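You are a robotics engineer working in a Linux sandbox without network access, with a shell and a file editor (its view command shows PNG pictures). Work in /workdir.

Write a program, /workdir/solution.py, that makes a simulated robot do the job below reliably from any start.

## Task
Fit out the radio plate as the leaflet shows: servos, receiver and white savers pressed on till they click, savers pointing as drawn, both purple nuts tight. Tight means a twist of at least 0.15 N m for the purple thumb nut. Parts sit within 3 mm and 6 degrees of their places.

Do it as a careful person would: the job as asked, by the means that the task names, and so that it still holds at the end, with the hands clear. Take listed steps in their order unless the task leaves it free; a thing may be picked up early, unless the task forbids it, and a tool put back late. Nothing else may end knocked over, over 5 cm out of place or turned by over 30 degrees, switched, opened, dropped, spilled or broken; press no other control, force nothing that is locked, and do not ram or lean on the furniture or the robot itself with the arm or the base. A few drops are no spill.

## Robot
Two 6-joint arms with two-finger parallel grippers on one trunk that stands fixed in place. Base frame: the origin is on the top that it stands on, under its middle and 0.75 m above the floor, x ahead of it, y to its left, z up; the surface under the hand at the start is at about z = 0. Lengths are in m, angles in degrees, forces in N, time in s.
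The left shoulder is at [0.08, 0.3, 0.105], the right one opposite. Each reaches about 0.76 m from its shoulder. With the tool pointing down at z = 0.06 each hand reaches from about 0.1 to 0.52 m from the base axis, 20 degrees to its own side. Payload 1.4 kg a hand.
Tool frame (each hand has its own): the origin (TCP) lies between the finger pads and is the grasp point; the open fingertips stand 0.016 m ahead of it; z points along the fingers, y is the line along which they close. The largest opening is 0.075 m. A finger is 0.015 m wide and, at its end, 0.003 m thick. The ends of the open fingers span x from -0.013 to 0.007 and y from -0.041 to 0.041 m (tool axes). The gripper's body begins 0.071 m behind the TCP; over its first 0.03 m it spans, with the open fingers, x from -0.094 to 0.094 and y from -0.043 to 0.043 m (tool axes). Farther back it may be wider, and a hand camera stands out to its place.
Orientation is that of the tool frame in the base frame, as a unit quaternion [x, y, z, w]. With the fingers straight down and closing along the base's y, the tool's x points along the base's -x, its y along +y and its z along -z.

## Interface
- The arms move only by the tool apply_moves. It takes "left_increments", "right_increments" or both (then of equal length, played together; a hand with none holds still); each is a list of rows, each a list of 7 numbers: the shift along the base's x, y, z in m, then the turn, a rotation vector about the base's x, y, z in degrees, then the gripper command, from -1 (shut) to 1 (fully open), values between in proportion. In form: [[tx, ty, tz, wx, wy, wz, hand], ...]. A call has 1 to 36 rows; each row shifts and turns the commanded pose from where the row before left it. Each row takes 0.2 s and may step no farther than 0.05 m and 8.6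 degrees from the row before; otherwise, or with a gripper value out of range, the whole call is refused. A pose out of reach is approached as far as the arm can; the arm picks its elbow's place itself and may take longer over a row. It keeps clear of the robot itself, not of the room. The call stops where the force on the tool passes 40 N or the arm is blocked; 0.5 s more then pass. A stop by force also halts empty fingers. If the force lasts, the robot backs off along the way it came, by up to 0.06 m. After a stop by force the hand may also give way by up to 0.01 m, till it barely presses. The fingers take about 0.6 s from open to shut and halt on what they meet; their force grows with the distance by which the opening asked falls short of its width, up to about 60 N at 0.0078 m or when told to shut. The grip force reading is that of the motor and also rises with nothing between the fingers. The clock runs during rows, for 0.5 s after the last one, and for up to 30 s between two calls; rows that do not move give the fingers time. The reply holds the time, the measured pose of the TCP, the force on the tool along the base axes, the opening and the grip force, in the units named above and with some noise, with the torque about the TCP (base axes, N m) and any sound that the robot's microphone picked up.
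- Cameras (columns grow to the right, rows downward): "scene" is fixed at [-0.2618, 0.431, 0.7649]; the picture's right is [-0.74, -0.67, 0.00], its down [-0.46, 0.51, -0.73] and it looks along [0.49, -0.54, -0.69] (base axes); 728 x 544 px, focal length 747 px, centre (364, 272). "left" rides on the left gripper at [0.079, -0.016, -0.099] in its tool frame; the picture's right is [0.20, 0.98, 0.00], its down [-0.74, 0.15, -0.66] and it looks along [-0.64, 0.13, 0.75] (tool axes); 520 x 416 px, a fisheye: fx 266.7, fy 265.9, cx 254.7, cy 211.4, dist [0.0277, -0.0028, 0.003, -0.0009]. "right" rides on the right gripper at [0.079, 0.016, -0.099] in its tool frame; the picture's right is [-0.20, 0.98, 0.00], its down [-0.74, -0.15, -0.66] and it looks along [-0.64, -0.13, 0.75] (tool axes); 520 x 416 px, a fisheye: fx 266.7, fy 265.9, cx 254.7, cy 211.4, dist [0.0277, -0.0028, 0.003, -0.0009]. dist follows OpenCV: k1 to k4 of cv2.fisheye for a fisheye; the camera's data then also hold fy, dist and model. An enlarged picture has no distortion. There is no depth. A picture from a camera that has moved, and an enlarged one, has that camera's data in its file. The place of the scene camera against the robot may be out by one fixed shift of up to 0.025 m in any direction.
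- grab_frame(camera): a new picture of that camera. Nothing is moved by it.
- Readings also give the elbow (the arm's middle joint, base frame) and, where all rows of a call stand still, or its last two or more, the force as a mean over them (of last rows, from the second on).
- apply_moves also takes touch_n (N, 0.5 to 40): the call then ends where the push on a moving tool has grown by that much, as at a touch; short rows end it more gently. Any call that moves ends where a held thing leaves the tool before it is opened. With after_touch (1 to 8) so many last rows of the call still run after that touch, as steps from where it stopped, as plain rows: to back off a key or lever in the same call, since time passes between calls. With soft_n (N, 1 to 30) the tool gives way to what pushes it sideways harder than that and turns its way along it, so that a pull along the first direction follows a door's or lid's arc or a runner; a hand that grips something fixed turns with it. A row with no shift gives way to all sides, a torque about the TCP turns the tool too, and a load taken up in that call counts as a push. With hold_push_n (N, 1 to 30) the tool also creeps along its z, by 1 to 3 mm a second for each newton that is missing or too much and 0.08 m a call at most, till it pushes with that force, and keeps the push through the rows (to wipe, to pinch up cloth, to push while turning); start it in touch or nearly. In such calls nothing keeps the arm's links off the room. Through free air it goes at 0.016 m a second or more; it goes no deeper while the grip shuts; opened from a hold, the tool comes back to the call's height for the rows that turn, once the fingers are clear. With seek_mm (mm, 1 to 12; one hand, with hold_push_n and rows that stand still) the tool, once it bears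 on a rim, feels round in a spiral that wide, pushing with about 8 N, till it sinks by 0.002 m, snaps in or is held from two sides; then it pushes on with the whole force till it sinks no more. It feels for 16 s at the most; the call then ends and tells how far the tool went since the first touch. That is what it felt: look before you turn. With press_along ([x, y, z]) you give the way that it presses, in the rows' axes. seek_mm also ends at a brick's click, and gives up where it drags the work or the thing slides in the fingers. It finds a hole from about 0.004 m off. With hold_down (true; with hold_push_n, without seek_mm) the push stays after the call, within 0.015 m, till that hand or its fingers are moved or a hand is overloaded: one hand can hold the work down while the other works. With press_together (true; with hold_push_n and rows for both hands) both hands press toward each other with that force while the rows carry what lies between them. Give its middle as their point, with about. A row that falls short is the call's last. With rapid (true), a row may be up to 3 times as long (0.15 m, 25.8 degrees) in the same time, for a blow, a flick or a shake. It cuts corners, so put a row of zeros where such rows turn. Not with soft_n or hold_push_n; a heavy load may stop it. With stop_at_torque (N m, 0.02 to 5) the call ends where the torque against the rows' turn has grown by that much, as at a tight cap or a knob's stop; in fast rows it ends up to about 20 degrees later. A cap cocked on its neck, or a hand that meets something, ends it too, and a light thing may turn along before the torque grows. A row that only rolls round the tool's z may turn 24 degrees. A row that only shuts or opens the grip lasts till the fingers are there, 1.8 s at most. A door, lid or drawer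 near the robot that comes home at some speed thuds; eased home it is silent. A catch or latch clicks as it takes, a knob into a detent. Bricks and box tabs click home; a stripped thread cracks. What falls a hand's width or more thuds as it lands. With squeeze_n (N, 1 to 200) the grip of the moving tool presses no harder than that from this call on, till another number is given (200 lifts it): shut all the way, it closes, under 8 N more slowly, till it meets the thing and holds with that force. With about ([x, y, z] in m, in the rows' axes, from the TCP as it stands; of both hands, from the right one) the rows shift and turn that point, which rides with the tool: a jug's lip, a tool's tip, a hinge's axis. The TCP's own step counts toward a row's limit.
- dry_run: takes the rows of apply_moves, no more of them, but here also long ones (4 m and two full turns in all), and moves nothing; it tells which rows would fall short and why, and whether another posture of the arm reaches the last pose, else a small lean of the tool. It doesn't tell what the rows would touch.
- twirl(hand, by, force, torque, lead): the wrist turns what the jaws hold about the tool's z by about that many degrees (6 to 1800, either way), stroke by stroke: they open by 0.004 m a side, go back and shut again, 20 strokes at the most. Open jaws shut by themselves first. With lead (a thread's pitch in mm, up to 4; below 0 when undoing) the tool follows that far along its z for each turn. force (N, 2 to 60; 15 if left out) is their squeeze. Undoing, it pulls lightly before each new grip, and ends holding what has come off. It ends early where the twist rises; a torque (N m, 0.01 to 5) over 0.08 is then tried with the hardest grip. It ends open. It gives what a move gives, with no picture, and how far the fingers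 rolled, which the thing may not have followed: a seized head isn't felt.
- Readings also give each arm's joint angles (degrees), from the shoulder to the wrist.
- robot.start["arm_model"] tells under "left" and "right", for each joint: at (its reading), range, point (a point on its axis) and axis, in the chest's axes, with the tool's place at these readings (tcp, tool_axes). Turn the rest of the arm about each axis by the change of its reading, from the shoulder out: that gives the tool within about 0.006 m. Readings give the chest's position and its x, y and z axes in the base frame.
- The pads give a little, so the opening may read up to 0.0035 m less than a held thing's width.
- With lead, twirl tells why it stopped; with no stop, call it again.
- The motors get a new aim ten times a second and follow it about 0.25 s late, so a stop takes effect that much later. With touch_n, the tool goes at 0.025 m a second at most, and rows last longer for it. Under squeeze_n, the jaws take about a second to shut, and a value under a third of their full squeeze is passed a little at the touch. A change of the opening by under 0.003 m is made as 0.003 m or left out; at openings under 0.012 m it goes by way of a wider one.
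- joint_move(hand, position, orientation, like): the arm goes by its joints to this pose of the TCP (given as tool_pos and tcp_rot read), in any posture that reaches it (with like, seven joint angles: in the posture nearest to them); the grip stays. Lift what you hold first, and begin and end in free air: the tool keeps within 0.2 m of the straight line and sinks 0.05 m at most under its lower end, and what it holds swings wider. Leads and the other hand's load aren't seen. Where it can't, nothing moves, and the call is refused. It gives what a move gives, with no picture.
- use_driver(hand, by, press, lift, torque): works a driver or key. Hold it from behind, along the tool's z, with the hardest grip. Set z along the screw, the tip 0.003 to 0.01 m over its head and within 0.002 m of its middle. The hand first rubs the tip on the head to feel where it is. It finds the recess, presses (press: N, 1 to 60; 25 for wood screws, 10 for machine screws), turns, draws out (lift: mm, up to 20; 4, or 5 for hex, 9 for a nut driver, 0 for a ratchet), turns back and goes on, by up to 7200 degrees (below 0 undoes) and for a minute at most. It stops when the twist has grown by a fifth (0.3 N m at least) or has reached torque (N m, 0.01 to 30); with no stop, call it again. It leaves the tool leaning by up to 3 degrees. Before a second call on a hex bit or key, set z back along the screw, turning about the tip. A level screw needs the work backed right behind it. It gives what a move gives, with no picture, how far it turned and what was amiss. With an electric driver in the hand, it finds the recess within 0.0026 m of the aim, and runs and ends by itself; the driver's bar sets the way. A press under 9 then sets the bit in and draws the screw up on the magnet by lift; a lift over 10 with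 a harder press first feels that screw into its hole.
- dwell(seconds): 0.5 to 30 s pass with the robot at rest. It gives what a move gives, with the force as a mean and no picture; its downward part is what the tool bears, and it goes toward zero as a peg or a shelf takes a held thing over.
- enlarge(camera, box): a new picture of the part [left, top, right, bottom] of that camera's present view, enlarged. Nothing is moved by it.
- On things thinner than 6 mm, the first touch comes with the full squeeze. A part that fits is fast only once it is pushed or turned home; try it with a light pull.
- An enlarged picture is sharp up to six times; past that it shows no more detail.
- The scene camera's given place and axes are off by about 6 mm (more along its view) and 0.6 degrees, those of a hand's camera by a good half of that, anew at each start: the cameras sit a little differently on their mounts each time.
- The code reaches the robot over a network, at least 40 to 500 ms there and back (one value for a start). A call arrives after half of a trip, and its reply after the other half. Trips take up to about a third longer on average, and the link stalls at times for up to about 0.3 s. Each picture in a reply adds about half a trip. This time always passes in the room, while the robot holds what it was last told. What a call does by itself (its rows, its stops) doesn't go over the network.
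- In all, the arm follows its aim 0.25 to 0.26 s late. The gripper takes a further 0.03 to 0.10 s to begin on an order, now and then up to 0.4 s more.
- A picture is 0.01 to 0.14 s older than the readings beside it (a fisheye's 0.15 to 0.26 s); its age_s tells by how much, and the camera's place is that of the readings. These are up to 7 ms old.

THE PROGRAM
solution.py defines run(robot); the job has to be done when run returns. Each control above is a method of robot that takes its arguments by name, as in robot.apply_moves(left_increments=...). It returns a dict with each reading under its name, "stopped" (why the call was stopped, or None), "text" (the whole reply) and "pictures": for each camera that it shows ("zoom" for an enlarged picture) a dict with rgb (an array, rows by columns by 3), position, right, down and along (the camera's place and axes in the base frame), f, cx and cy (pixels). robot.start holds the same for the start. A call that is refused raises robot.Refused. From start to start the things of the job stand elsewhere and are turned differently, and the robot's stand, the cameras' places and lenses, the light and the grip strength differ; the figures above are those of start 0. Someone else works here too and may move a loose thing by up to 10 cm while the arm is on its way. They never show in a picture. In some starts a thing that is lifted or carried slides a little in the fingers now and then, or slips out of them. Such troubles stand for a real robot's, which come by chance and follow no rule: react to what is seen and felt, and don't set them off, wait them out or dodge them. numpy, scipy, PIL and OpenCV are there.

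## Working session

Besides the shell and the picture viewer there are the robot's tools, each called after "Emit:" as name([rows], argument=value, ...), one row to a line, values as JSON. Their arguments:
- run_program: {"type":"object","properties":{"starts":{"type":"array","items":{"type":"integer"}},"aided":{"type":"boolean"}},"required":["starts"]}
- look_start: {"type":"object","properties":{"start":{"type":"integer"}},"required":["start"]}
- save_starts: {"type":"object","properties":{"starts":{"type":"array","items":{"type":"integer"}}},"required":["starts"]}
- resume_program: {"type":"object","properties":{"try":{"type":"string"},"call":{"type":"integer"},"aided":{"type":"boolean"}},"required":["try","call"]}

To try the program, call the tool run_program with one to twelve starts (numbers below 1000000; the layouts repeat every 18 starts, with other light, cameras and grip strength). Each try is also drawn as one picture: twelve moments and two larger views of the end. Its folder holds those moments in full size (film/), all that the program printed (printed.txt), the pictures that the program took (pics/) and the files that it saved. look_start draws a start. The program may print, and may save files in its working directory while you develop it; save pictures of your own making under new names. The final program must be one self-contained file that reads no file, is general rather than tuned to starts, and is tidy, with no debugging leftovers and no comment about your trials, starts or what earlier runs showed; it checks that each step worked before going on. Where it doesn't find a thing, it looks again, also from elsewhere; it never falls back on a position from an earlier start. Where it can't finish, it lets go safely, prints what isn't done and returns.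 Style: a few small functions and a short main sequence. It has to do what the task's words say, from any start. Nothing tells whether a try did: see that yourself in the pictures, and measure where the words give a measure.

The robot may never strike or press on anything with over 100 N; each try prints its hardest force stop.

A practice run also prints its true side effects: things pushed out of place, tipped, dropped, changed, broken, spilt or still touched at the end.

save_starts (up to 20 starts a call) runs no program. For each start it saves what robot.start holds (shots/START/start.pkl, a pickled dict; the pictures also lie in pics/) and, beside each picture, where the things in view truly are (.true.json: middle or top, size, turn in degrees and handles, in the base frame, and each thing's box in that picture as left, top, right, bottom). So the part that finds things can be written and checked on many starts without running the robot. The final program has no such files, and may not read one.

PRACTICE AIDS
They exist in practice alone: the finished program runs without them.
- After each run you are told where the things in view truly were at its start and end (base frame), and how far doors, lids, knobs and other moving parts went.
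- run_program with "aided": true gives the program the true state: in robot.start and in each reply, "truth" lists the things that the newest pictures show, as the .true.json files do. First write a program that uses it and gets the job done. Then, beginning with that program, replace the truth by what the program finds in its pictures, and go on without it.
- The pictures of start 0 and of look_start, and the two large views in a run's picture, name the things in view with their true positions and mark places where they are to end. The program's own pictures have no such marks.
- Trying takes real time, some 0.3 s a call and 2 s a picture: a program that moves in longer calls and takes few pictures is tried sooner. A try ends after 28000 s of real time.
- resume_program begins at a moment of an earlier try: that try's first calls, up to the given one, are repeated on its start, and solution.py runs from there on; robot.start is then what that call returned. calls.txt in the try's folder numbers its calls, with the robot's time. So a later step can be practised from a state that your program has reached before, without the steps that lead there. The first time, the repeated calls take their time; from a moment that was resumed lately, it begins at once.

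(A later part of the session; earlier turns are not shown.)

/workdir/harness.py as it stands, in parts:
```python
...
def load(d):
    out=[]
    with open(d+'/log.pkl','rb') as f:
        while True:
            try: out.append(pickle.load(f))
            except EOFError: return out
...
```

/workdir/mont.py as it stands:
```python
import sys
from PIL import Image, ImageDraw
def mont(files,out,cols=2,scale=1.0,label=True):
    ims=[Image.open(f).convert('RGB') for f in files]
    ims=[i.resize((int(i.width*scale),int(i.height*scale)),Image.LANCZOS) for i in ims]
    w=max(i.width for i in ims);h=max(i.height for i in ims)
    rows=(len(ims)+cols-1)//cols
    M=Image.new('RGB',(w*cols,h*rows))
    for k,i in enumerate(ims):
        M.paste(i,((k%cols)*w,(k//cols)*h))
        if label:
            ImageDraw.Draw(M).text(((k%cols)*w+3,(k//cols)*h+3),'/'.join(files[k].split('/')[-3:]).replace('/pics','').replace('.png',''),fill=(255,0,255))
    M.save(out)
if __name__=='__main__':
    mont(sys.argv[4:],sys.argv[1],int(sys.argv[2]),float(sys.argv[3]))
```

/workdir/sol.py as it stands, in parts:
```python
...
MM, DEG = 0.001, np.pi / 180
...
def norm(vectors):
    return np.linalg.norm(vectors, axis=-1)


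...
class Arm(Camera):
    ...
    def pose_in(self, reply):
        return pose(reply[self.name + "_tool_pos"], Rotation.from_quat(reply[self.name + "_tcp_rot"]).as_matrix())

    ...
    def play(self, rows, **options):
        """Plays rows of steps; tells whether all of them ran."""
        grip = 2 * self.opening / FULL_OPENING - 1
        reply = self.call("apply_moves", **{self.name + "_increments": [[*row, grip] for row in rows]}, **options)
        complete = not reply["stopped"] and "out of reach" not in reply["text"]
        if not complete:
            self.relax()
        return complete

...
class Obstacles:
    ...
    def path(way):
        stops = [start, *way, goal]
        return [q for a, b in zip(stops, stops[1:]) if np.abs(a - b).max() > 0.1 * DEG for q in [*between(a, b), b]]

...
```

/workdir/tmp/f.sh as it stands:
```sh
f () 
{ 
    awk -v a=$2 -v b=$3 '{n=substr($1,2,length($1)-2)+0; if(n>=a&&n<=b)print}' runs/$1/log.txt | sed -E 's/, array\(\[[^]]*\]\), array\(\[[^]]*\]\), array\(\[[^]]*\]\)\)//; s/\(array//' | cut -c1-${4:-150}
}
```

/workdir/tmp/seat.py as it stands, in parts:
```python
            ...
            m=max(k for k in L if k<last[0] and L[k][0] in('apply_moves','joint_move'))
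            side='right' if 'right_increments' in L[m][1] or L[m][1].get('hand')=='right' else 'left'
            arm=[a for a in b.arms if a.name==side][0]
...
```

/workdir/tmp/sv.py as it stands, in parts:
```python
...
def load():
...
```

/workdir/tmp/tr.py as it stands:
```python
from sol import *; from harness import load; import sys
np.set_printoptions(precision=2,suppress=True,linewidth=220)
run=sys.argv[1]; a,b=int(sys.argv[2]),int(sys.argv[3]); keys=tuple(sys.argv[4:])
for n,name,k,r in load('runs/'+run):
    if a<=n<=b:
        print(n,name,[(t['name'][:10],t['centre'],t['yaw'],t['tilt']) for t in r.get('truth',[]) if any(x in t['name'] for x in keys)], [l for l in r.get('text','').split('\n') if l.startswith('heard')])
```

View /workdir/runs/037_start80/film.png

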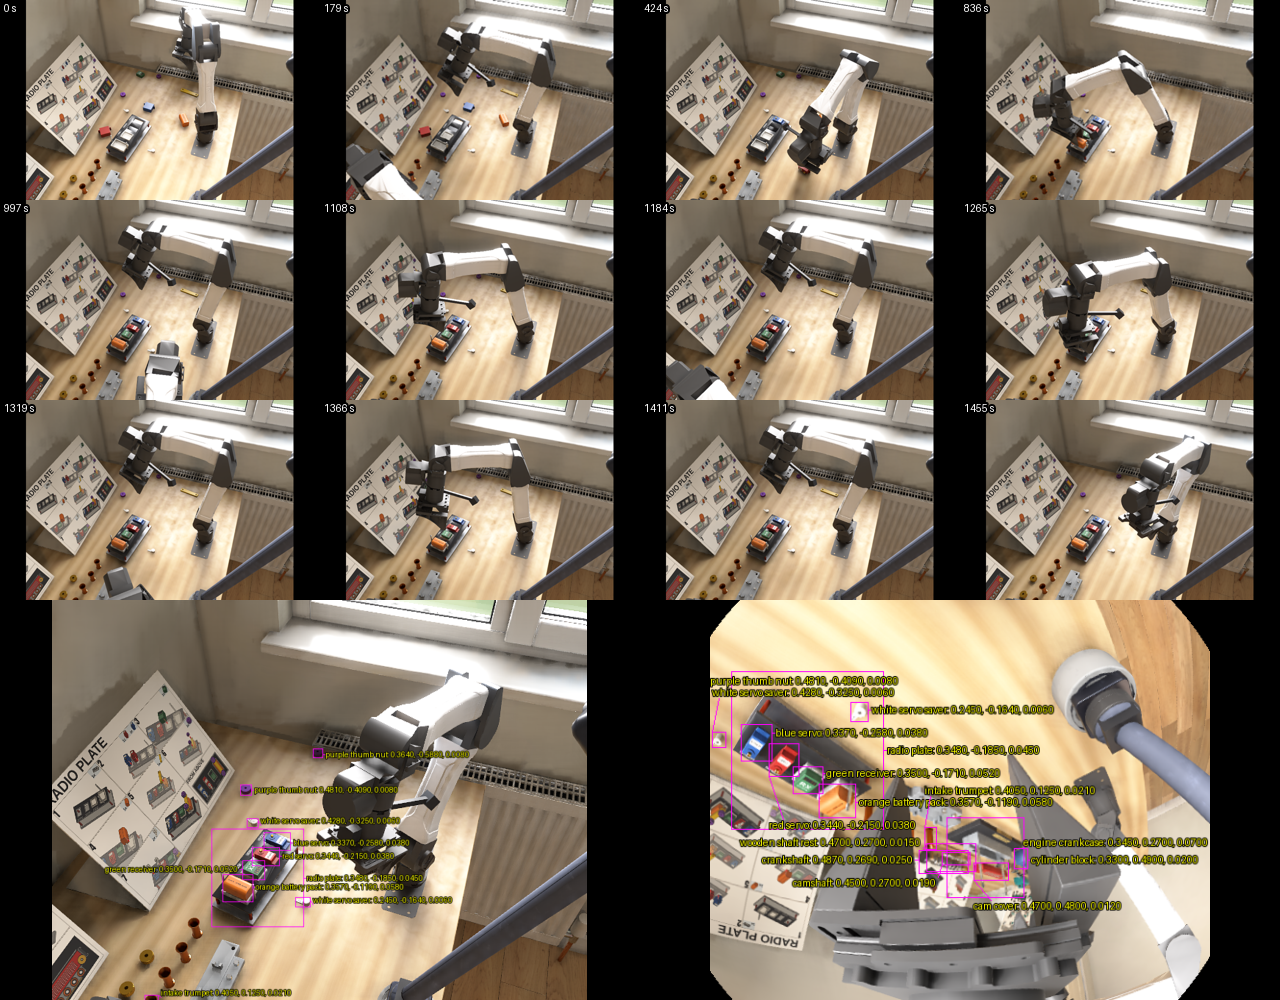

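```bash
cd /workdir; . tmp/f.sh; f 037_start80 366 440 | grep -v -E "identify (yellow|score.*yellow)" | cut -c1-130;  f 037_start80 440 620 | grep -v -E "identify (yellow|score.*yellow)|see_plate" | cut -c1-130 | head -40; ./py tmp/tr.py 037_start80 408 434 orange plate | cut -c1-200; echo; f 037_start86 305 345 | cut -c1-130;./py tmp/tr.py 037_start86 318 328 orange plate | cut -c1-200
```

```text
[366] CHECKPOINT 4
[366] STEP 5 t 749.8
[369] PLAN orange battery right 24 [0. 0.] [ 160. -120.    0.]
[371] loose orange battery 0.62 0.60 [ 0.2 -0.1 -0.5  0.4  0.5  0.2]
[371] see_loose score 0.62/169 [ 153.5 -362.7   14.6] 1.4s
[376] see_held score 0.60/140 [-1.  -0.1 -1.6  0.3  1.4 -0.6] 1.5s
[379] see_held score 0.72/139 [-0.   0.1  0.1 -0.1  0.3 -0.1] 1.1s
[387] PLAN orange battery right 0 [0. 0.] None
[389] loose orange battery 0.68 0.66 [-0.   0.1 -0.1  0.1  0.1  0.1]
[389] see_loose score 0.68/183 [ 163.2 -118.4   17.4] 1.4s
[394] see_held score 0.56/126 [-1.  -0.2 -0.7  0.1 -0.1  0.3] 1.8s
[396] see_held score 0.77/126 [ 0.1  0.1  0.  -0.5  0.6 -0. ] 1.8s
[397] see_plate score 0.74/309 ([-0.4, -1.2,  0.9,  0.1, -0.3, -0.2]) 1.3s
[397] OFF orange b [ 1.1 -1.3 55.6  0.8 -0.   0.2] F [-5.7, -2.0, -3.8] de 0.0
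[401] see_held score 0.77/120 [-0.   0.   0.  -0.2 -0.5 -0.2] 1.4s
[402] see_plate score 0.66/303 ([ 0.6,  0.7,  0.7, -0.1, -0.4,  0. ]) 1.9s
[402] OFF orange b [-2.5 -0.5 11.6 -0.6 -0.5 -0. ] F [0.1, -0.6, 0.5] de 0.0
[404] see_held score 0.76/120 [-0.   0.1  0.  -0.3  0.1  0.1] 1.4s
[405] see_plate score 0.66/304 ([ 0.7,  0.3,  0.6, -0.1, -0.4,  0. ]) 1.6s
[405] OFF orange b [-0.1 -0.3 12.2 -0.1 -0.4 -0.3] F [0.9, -0.3, 0.2] de 0.0
[407] see_held score 0.79/95 [ 0.6  0.2 -0.5  0.   0.7  0.2] 1.5s
[408] see_plate score 0.64/298 ([ 0.7,  0.4,  0.8, -0.1, -0.4,  0. ]) 1.9s
[408] OFF orange b [ 0.3  0.4  2.5  0.5 -0.3 -0.6] F [0.6, -0.2, 1.6] de 0.0
[410] press 4 [-0.2  0.1 -0.1  0.   0.   0.1] [1.1, -2.1, 5.8]
[411] see_held score 0.78/85 [ 0.1 -0.  -0.2  0.2  0.2  0. ] 1.8s
[412] see_plate score 0.63/299 ([ 0.4,  0.2,  0.4, -0.1, -0.3,  0. ]) 2.2s
[412] OFF orange b [ 0.6  0.6  1.2  0.6 -0.1 -0.5] F [1.1, -2.1, 5.8] de 0.0
[415] see_plate score 0.72/344 ([ 0.1, -0.5,  2.2, -0. , -0.4, -0.1]) 1.2s
[416] see_placed score 0.72/344 [-0.4 -2.9  2.7 -0.6 -0.3 -0. ] 2.6s
[416] SETBACK it does not lie in its place
[424] PLAN orange battery right 0 [0. 0.] None
[426] loose orange battery 0.64 0.40 [  3.8 -13.6 -45.9  -0.9  -1.3 -90. ]
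[426] see_loose score 0.64/183 [ 346.2 -130.    59.7] 1.3s
[431]   >> apply_moves stopped in row 9 (right hand): the held thing left the tool; the commanded pose is now the measured one
[433] see_held score 0.38/142 FAILED 1.6s
[433] SETBACK it is not in the fingers as it should be
[440] identify orange battery [407.3  54.4  10. ] 0.21/183
[440] identify orange battery [407.3  54.4  10. ] 0.21/183
[441] identify orange battery [403.3   1.4  10. ] 0.16/183
[442] identify orange battery [407.1 -51.2  10. ] 0.16/183
[442] identify score 0.21/183 orange battery 3.5s
[447] identify orange battery [401.6 129.9  10. ] 0.28/183
[448] identify orange battery [406.1  75.1  10. ] 0.20/180
[449] identify orange battery [403.1  20.6  10. ] 0.20/180
[450] identify orange battery [407.6 -33.5  10. ] 0.16/148
[450] identify score 0.28/183 orange battery 5.7s
[453] identify orange battery [406.7  54.6  10. ] 0.20/183
[454] identify orange battery [396.9   7.3  10. ] 0.16/183
[454] identify score 0.20/183 orange battery 2.3s
[459] identify orange battery [402.7  40.   10. ] 0.33/183
[460] identify orange battery [379.7 -82.5  10. ] 0.32/183
[461] identify orange battery [400.2 122.3  10. ] 0.28/183
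[462] identify orange battery [405.7 -36.5  10. ] 0.28/183
[462] identify score 0.33/183 orange battery 5.0s
[464] identify orange battery [407.4  54.3  10. ] 0.20/183
[465] identify orange battery [403.1   1.6  10. ] 0.17/183
[466] identify orange battery [400.8 -44.4  10. ] 0.17/183
[466] identify score 0.20/183 orange battery 3.2s
[471] identify orange battery [432.4  84.9  10. ] 0.40/183
[472] identify orange battery [424.9  27.1  10. ] 0.32/183
[473] identify orange battery [424.2 -96.1  10. ] 0.37/183
[474] identify orange battery [421.1 -31.5  10. ] 0.27/172
[474] identify score 0.40/183 orange battery 5.0s
[476] identify orange battery [407.3  54.5  10. ] 0.15/183
[477] identify orange battery [403.2   1.8  10. ] 0.17/183
[477] identify score 0.17/183 orange battery 1.9s
[482] identify orange battery [413.  -37.6  10. ] 0.17/180
[483] identify orange battery [409.3  17.7  10. ] 0.26/183
[484] identify orange battery [412.4  71.8  10. ] 0.17/146
[484] identify score 0.26/183 orange battery 3.6s
[486] identify orange battery [407.1  54.7  10. ] 0.20/183
[487] identify orange battery [396.9   7.3  10. ] 0.17/183
[488] identify orange battery [401.1 -44.7  10. ] 0.18/183
[488] identify score 0.20/183 orange battery 3.2s
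[495] identify orange battery [407.1  54.5  10. ] 0.14/183
[496] identify orange battery [402.9   1.7  10. ] 0.18/183
[497] identify orange battery [401.  -44.6  10. ] 0.17/183
408 enlarge [('radio plat', [0.348, -0.185, 0.045], 82.0, 0), ('orange bat', [0.357, -0.12, 0.06], 81.0, 2)] []
409 apply_moves [('radio plat', [0.348, -0.185, 0.045], 82.0, 0), ('orange bat', [0.357, -0.119, 0.058], 81.0, 2)] []
410 apply_moves [('radio plat', [0.348, -0.185, 0.045], 82.0, 0), ('orange bat', [0.357, -0.119, 0.058], 81.0, 2)] []
411 enlarge [('radio plat', [0.348, -0.185, 0.045], 82.0, 0), ('orange bat', [0.357, -0.119, 0.058], 81.0, 2)] []
412 enlarge [('radio plat', [0.348, -0.185, 0.045], 82.0, 0), ('orange bat', [0.357, -0.119, 0.058], 81.0, 2)] []
413 apply_moves [('radio plat', [0.348, -0.185, 0.045], 82.0, 0), ('orange bat', [0.357, -0.119, 0.058], 82.0, 0)] []
414 apply_moves [('radio plat', [0.348, -0.185, 0.045], 82.0, 0), ('orange bat', [0.357, -0.119, 0.058], 82.0, 0)] []
415 enlarge [('radio plat', [0.348, -0.185, 0.045], 82.0, 0), ('orange bat', [0.357, -0.119, 0.058], 82.0, 0)] []
416 enlarge [('radio plat', [0.348, -0.185, 0.045], 82.0, 0), ('orange bat', [0.357, -0.119, 0.058], 82.0, 0)] []
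417 apply_moves [('radio plat', [0.348, -0.185, 0.045], 82.0, 0), ('orange bat', [0.357, -0.119, 0.058], 82.0, 0)] []
418 joint_move [('radio plat', [0.348, -0.185, 0.045], 82.0, 0), ('orange bat', [0.357, -0.119, 0.058], 82.0, 0)] []
419 apply_moves [('radio plat', [0.348, -0.185, 0.045], 82.0, 0), ('orange bat', [0.357, -0.119, 0.058], 82.0, 0)] []
420 apply_moves [('radio plat', [0.348, -0.185, 0.045], 82.0, 0), ('orange bat', [0.357, -0.119, 0.058], 82.0, 0)] []
421 apply_moves [('radio plat', [0.348, -0.185, 0.045], 82.0, 0), ('orange bat', [0.357, -0.119, 0.058], 82.0, 0)] []
422 grab_frame [('radio plat', [0.348, -0.185, 0.045], 82.0, 0), ('orange bat', [0.357, -0.119, 0.058], 82.0, 0)] []
423 enlarge [('radio plat', [0.348, -0.185, 0.045], 82.0, 0), ('orange bat', [0.357, -0.119, 0.058], 82.0, 0)] []
424 enlarge [('radio plat', [0.348, -0.185, 0.045], 82.0, 0), ('orange bat', [0.357, -0.119, 0.058], 82.0, 0)] []
425 apply_moves [('radio plat', [0.348, -0.185, 0.045], 82.0, 0), ('orange bat', [0.357, -0.119, 0.058], 82.0, 0)] []
426 enlarge [('radio plat', [0.348, -0.185, 0.045], 82.0, 0), ('orange bat', [0.357, -0.119, 0.058], 82.0, 0)] []
427 apply_moves [('radio plat', [0.348, -0.185, 0.045], 82.0, 0), ('orange bat', [0.357, -0.119, 0.058], 82.0, 0)] []
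428 apply_moves [('radio plat', [0.348, -0.185, 0.045], 82.0, 0), ('orange bat', [0.357, -0.119, 0.058], 82.0, 0)] []
429 apply_moves [('radio plat', [0.348, -0.185, 0.045], 82.0, 0), ('orange bat', [0.357, -0.119, 0.058], 82.0, 0)] []
430 apply_moves [('radio plat', [0.348, -0.185, 0.045], 82.0, 0), ('orange bat', [0.357, -0.12, 0.058], 82.0, 0)] []
431 apply_moves [('radio plat', [0.348, -0.185, 0.045], 82.0, 0), ('orange bat', [0.357, -0.119, 0.058], 82.0, 0)] []
432 joint_move [('radio plat', [0.348, -0.185, 0.045], 82.0, 0), ('orange bat', [0.357, -0.119, 0.058], 82.0, 0)] []
433 enlarge [('radio plat', [0.348, -0.185, 0.045], 82.0, 0), ('orange bat', [0.357, -0.119, 0.058], 82.0, 0)] []
434 apply_moves [('radio plat', [0.348, -0.185, 0.045], 82.0, 0), ('orange bat', [0.357, -0.119, 0.058], 82.0, 0)] []

[308] see_held score 0.74/123 [ 0.1  0.1 -0.1 -0.1  0.2  0.3] 1.7s
[309] see_plate score 0.66/254 ([ 0.9, -0.2, -0.7, -0.2, -0.4,  0. ]) 0.9s
[309] OFF orange b [ 0.6 -1.6 12.3 -0.3  0.5 -0.4] F [0.4, -0.4, 0.7] de 0.0
[311] see_held score 0.73/123 [ 0.   0.1 -0.1 -0.5  0.  -0.1] 1.0s
[312] see_plate score 0.65/254 ([ 1.3, -0.2, -1.3, -0.2, -0.6,  0.1]) 1.0s
[312] OFF orange b [-0.2 -1.2 12.9 -0.2  0.7 -0. ] F [0.4, -1.2, 1.6] de 0.0
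[314] see_held score 0.76/123 [ 0.1  0.1 -0.1 -0.4  0.  -0.1] 1.6s
[315] see_plate score 0.66/256 ([ 1.3, -0.4, -1.1, -0.2, -0.5, -0.1]) 1.3s
[315] OFF orange b [ 0.1 -0.4 11.5 -0.2  0.2  0.3] F [-0.4, -1.1, 0.6] de 0.0
[317] see_held score 0.76/96 [ 0.3 -0.1 -0.2  0.3  0.1 -0. ] 0.9s
[318] see_plate score 0.66/258 ([ 0.9, -0.4, -1.2, -0.3, -0.4,  0. ]) 1.3s
[318] OFF orange b [-0.7 -0.3  3.6 -0.2 -0.2  0.3] F [0.4, -0.2, 0.8] de 0.0
[320] press 4 [-0.  -0.1 -0.2 -0.   0.1 -0.1] [-0.3, 0.0, 6.6]
[321] see_held score 0.73/75 [ 0.1 -0.  -0.1  0.2  0.1  0.1] 1.3s
[322] see_plate score 0.65/259 ([ 0.4, -0.1, -0.9, -0.1, -0.3, -0. ]) 1.6s
[322] OFF orange b [-0.5 -0.5  1.2 -0.2 -0.6  0. ] F [-0.3, 0.0, 6.6] de 0.0
[325] see_plate score 0.71/344 ([-0.1, -0.3,  0.4,  0.1, -0.3,  0. ]) 1.2s
[326] see_placed score 0.71/344 [ 1.   2.7  2.5  0.9  0.5 -0.2] 2.7s
[326] SETBACK it does not lie in its place
[333] identify purple nut [ 658.6 -328.3   10. ] 0.21/190
[334] identify purple nut [ 576.7 -408.1   10. ] 0.30/189
[335] identify purple nut [ 638.9 -458.6   10. ] 0.24/193
[335] identify score 0.30/189 purple nut 2.5s
[335] PLAN orange battery right 0 [0. 0.] None
[337] loose orange battery 0.69 0.48 [  5.   -6.9 -43.1  -0.   -0.7 -90.1]
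[337] see_loose score 0.69/180 [ 324.2 -249.6   58.2] 1.0s
[343] see_held score 0.81/123 [-1.4 -0.1  1.2 -0.5  1.3 -0.1] 0.9s
[345] see_held score 0.76/127 [-0.  -0.  -0.   0.1 -0.1  0. ] 1.0s
318 enlarge [('radio plat', [0.316, -0.188, 0.045], -81.0, 0), ('orange bat', [0.326, -0.252, 0.06], 100.0, 2)] []
319 apply_moves [('radio plat', [0.316, -0.188, 0.045], -81.0, 0), ('orange bat', [0.326, -0.253, 0.058], 100.0, 2)] []
320 apply_moves [('radio plat', [0.316, -0.188, 0.045], -81.0, 0), ('orange bat', [0.326, -0.253, 0.058], 99.0, 2)] []
321 enlarge [('radio plat', [0.316, -0.188, 0.045], -81.0, 0), ('orange bat', [0.326, -0.253, 0.058], 99.0, 2)] []
322 enlarge [('radio plat', [0.316, -0.188, 0.045], -81.0, 0), ('orange bat', [0.326, -0.253, 0.058], 99.0, 2)] []
323 apply_moves [('radio plat', [0.316, -0.188, 0.045], -81.0, 0), ('orange bat', [0.326, -0.253, 0.058], 99.0, 0)] []
324 apply_moves [('radio plat', [0.316, -0.188, 0.045], -81.0, 0), ('orange bat', [0.326, -0.253, 0.058], 99.0, 0)] []
325 enlarge [('radio plat', [0.316, -0.188, 0.045], -81.0, 0), ('orange bat', [0.326, -0.253, 0.058], 99.0, 0)] []
326 enlarge [('radio plat', [0.316, -0.188, 0.045], -81.0, 0), ('orange bat', [0.326, -0.253, 0.058], 99.0, 0)] []
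327 apply_moves [('radio plat', [0.316, -0.188, 0.045], -81.0, 0), ('orange bat', [0.326, -0.253, 0.058], 99.0, 0)] []
328 joint_move [('radio plat', [0.316, -0.188, 0.045], -81.0, 0), ('orange bat', [0.326, -0.253, 0.058], 99.0, 0)] []
```

```bash
cd /workdir; cat > tmp/slips.py <<'E'
from sol import *; from harness import load; import sys,pickle,re,glob,os
np.set_printoptions(precision=0,suppress=True,linewidth=220)
for run in sorted(glob.glob('runs/03[1-9]*')+glob.glob('runs/0[4-9]*')):
    if not os.path.exists(run+'/log.pkl'): continue
    L=[e for e in load(run) if not e[1].startswith('note')]
    for i,(n,name,k,r) in enumerate(L):
        if 'left the tool' in r.get('text',''):
            side='right' if 'right hand' in r['stopped'] or 'right_increments' in k else 'left'
            j=i
            while j>0 and not (L[j][1]=='apply_moves' and L[j][2].get(side+'_increments',[[1]*7])[-1][-1]>-0.99 and side+'_increments' in L[j][2]): j-=1
            g=[e for e in L[j+1:i+1] if e[1]=='apply_moves'][0]
            T0={t['name']+str(t['centre']):t for t in g[3].get('truth',[])}
            later=[e for e in L[i:i+25] if e[3].get('truth')]
            near=min(g[3].get('truth',[{'name':'?','centre':[0,0,0]}]),key=lambda t:norm(np.subtract(t['centre'],g[3][side+'_tool_pos'])))
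            ends=[(t['centre'],t['tilt']) for e in later for t in e[3]['truth'] if t['name']==near['name']]
            print(run[5:],n,near['name'],near['centre'],'dt %.1f'%(r['t']-g[3]['t']),'moved',(np.array(r[side+'_tool_pos'])-g[3][side+'_tool_pos'])/MM,'w',g[3][side+'_width'],r[side+'_width'],'->',ends[-2:])
E
./py tmp/slips.py | cut -c1-250
```

```text
034_start54 124 red servo [0.244, 0.058, 0.022] dt 5.8 moved [-42. -69.  73.] w 0.019 0.0 -> [([0.242, 0.056, 0.01], 90), ([0.242, 0.056, 0.01], 90)]
037_start73 230 orange battery pack [0.304, -0.206, 0.015] dt 2.3 moved [ 1.  0. 32.] w 0.0283 0.0 -> [([0.128, -0.011, 0.105], 89), ([0.126, 0.021, 0.077], 89)]
037_start80 431 orange battery pack [0.357, -0.12, 0.058] dt 2.8 moved [-0. -1. 28.] w 0.0283 0.0 -> [([0.357, -0.119, 0.058], 0), ([0.357, -0.119, 0.058], 0)]
037_start82 285 orange battery pack [0.186, -0.293, 0.015] dt 5.5 moved [54.  6. 75.] w 0.0283 0.0 -> [([0.27, -0.149, 0.111], 90), ([0.27, -0.149, 0.111], 90)]
037_start87 178 red servo [0.228, -0.185, 0.01] dt 6.2 moved [-34. -14.  65.] w 0.053 0.0 -> [([0.357, 0.082, 0.011], 91), ([0.357, 0.081, 0.01], 90)]
```

```bash
cd /workdir; ./py - <<'E'
from harness import load
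for run in ('037_start73','037_start82','037_start83'):
    L=load('runs/'+run)
    print([t for t in L[0][3]['truth'] if 'orange' in t['name']])
    print([t for e in L for t in e[3].get('truth',[]) if 'orange' in t['name']][-1])
E
ls runs/037_start73/ov | grep -E "^02[2-9]" | tr '\n' ' '; tail -20 runs/037_start73/printed.txt
```

```text
[{'name': 'orange battery pack', 'centre': [0.305, -0.206, 0.015], 'size': [0.029, 0.052, 0.029], 'yaw': -9.0, 'tilt': 0, 'foot_top_z': [0.0, 0.029]}]
{'name': 'orange battery pack', 'centre': [0.133, 0.019, 0.058], 'size': [0.029, 0.052, 0.029], 'yaw': 24.0, 'tilt': 90, 'foot_top_z': [0.043, 0.072]}
[{'name': 'orange battery pack', 'centre': [0.186, -0.293, 0.015], 'size': [0.029, 0.052, 0.029], 'yaw': 47.0, 'tilt': 0, 'foot_top_z': [0.0, 0.029]}]
{'name': 'orange battery pack', 'centre': [0.269, -0.151, 0.058], 'size': [0.029, 0.052, 0.029], 'yaw': -145.0, 'tilt': 90, 'foot_top_z': [0.043, 0.072]}
[{'name': 'orange battery pack', 'centre': [0.352, -0.278, 0.015], 'size': [0.029, 0.052, 0.029], 'yaw': 15.0, 'tilt': 0, 'foot_top_z': [0.0, 0.029]}]
{'name': 'orange battery pack', 'centre': [0.249, -0.138, 0.058], 'size': [0.029, 0.052, 0.029], 'yaw': -94.0, 'tilt': 0, 'foot_top_z': [0.043, 0.072]}
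0222_identify.jpg 0225_see_loose.jpg 0232_see_held.jpg 0241_identify.jpg 0242_identify.jpg 0244_see_loose.jpg 0249_see_held.jpg 0252_see_held.jpg 0253_see_plate.jpg 0257_see_held.jpg 0258_see_plate.jpg 0262_see_held.jpg 0263_see_plate.jpg 0265_see_held.jpg 0266_see_plate.jpg 0269_see_held.jpg 0270_see_plate.jpg 0273_see_plate.jpg 0274_see_placed.jpg 0277_see_loose.jpg 0284_identify.jpg 0286_see_loose.jpg 0291_see_held.jpg 0293_see_held.jpg 0294_see_plate.jpg 0299_see_held.jpg The radio plate is fitted out.
```

```bash
cd /workdir; r=runs/037_start73/ov; python3 mont.py tmp/m.png 3 1 $r/0225_see_loose.jpg $r/0244_see_loose.jpg $r/0274_see_placed.jpg runs/037_start82/ov/$(ls runs/037_start82/ov | grep -E "^02[7-9].*loose" | head -1) runs/037_start82/ov/$(ls runs/037_start82/ov | grep -E "^0(29|30).*loose" | head -1) runs/037_start82/ov/$(ls runs/037_start82/ov | grep placed | head -1); python3 -c "
from PIL import Image; print(Image.open('/workdir/tmp/m.png').size)"
```

```text
(1560, 1040)
```

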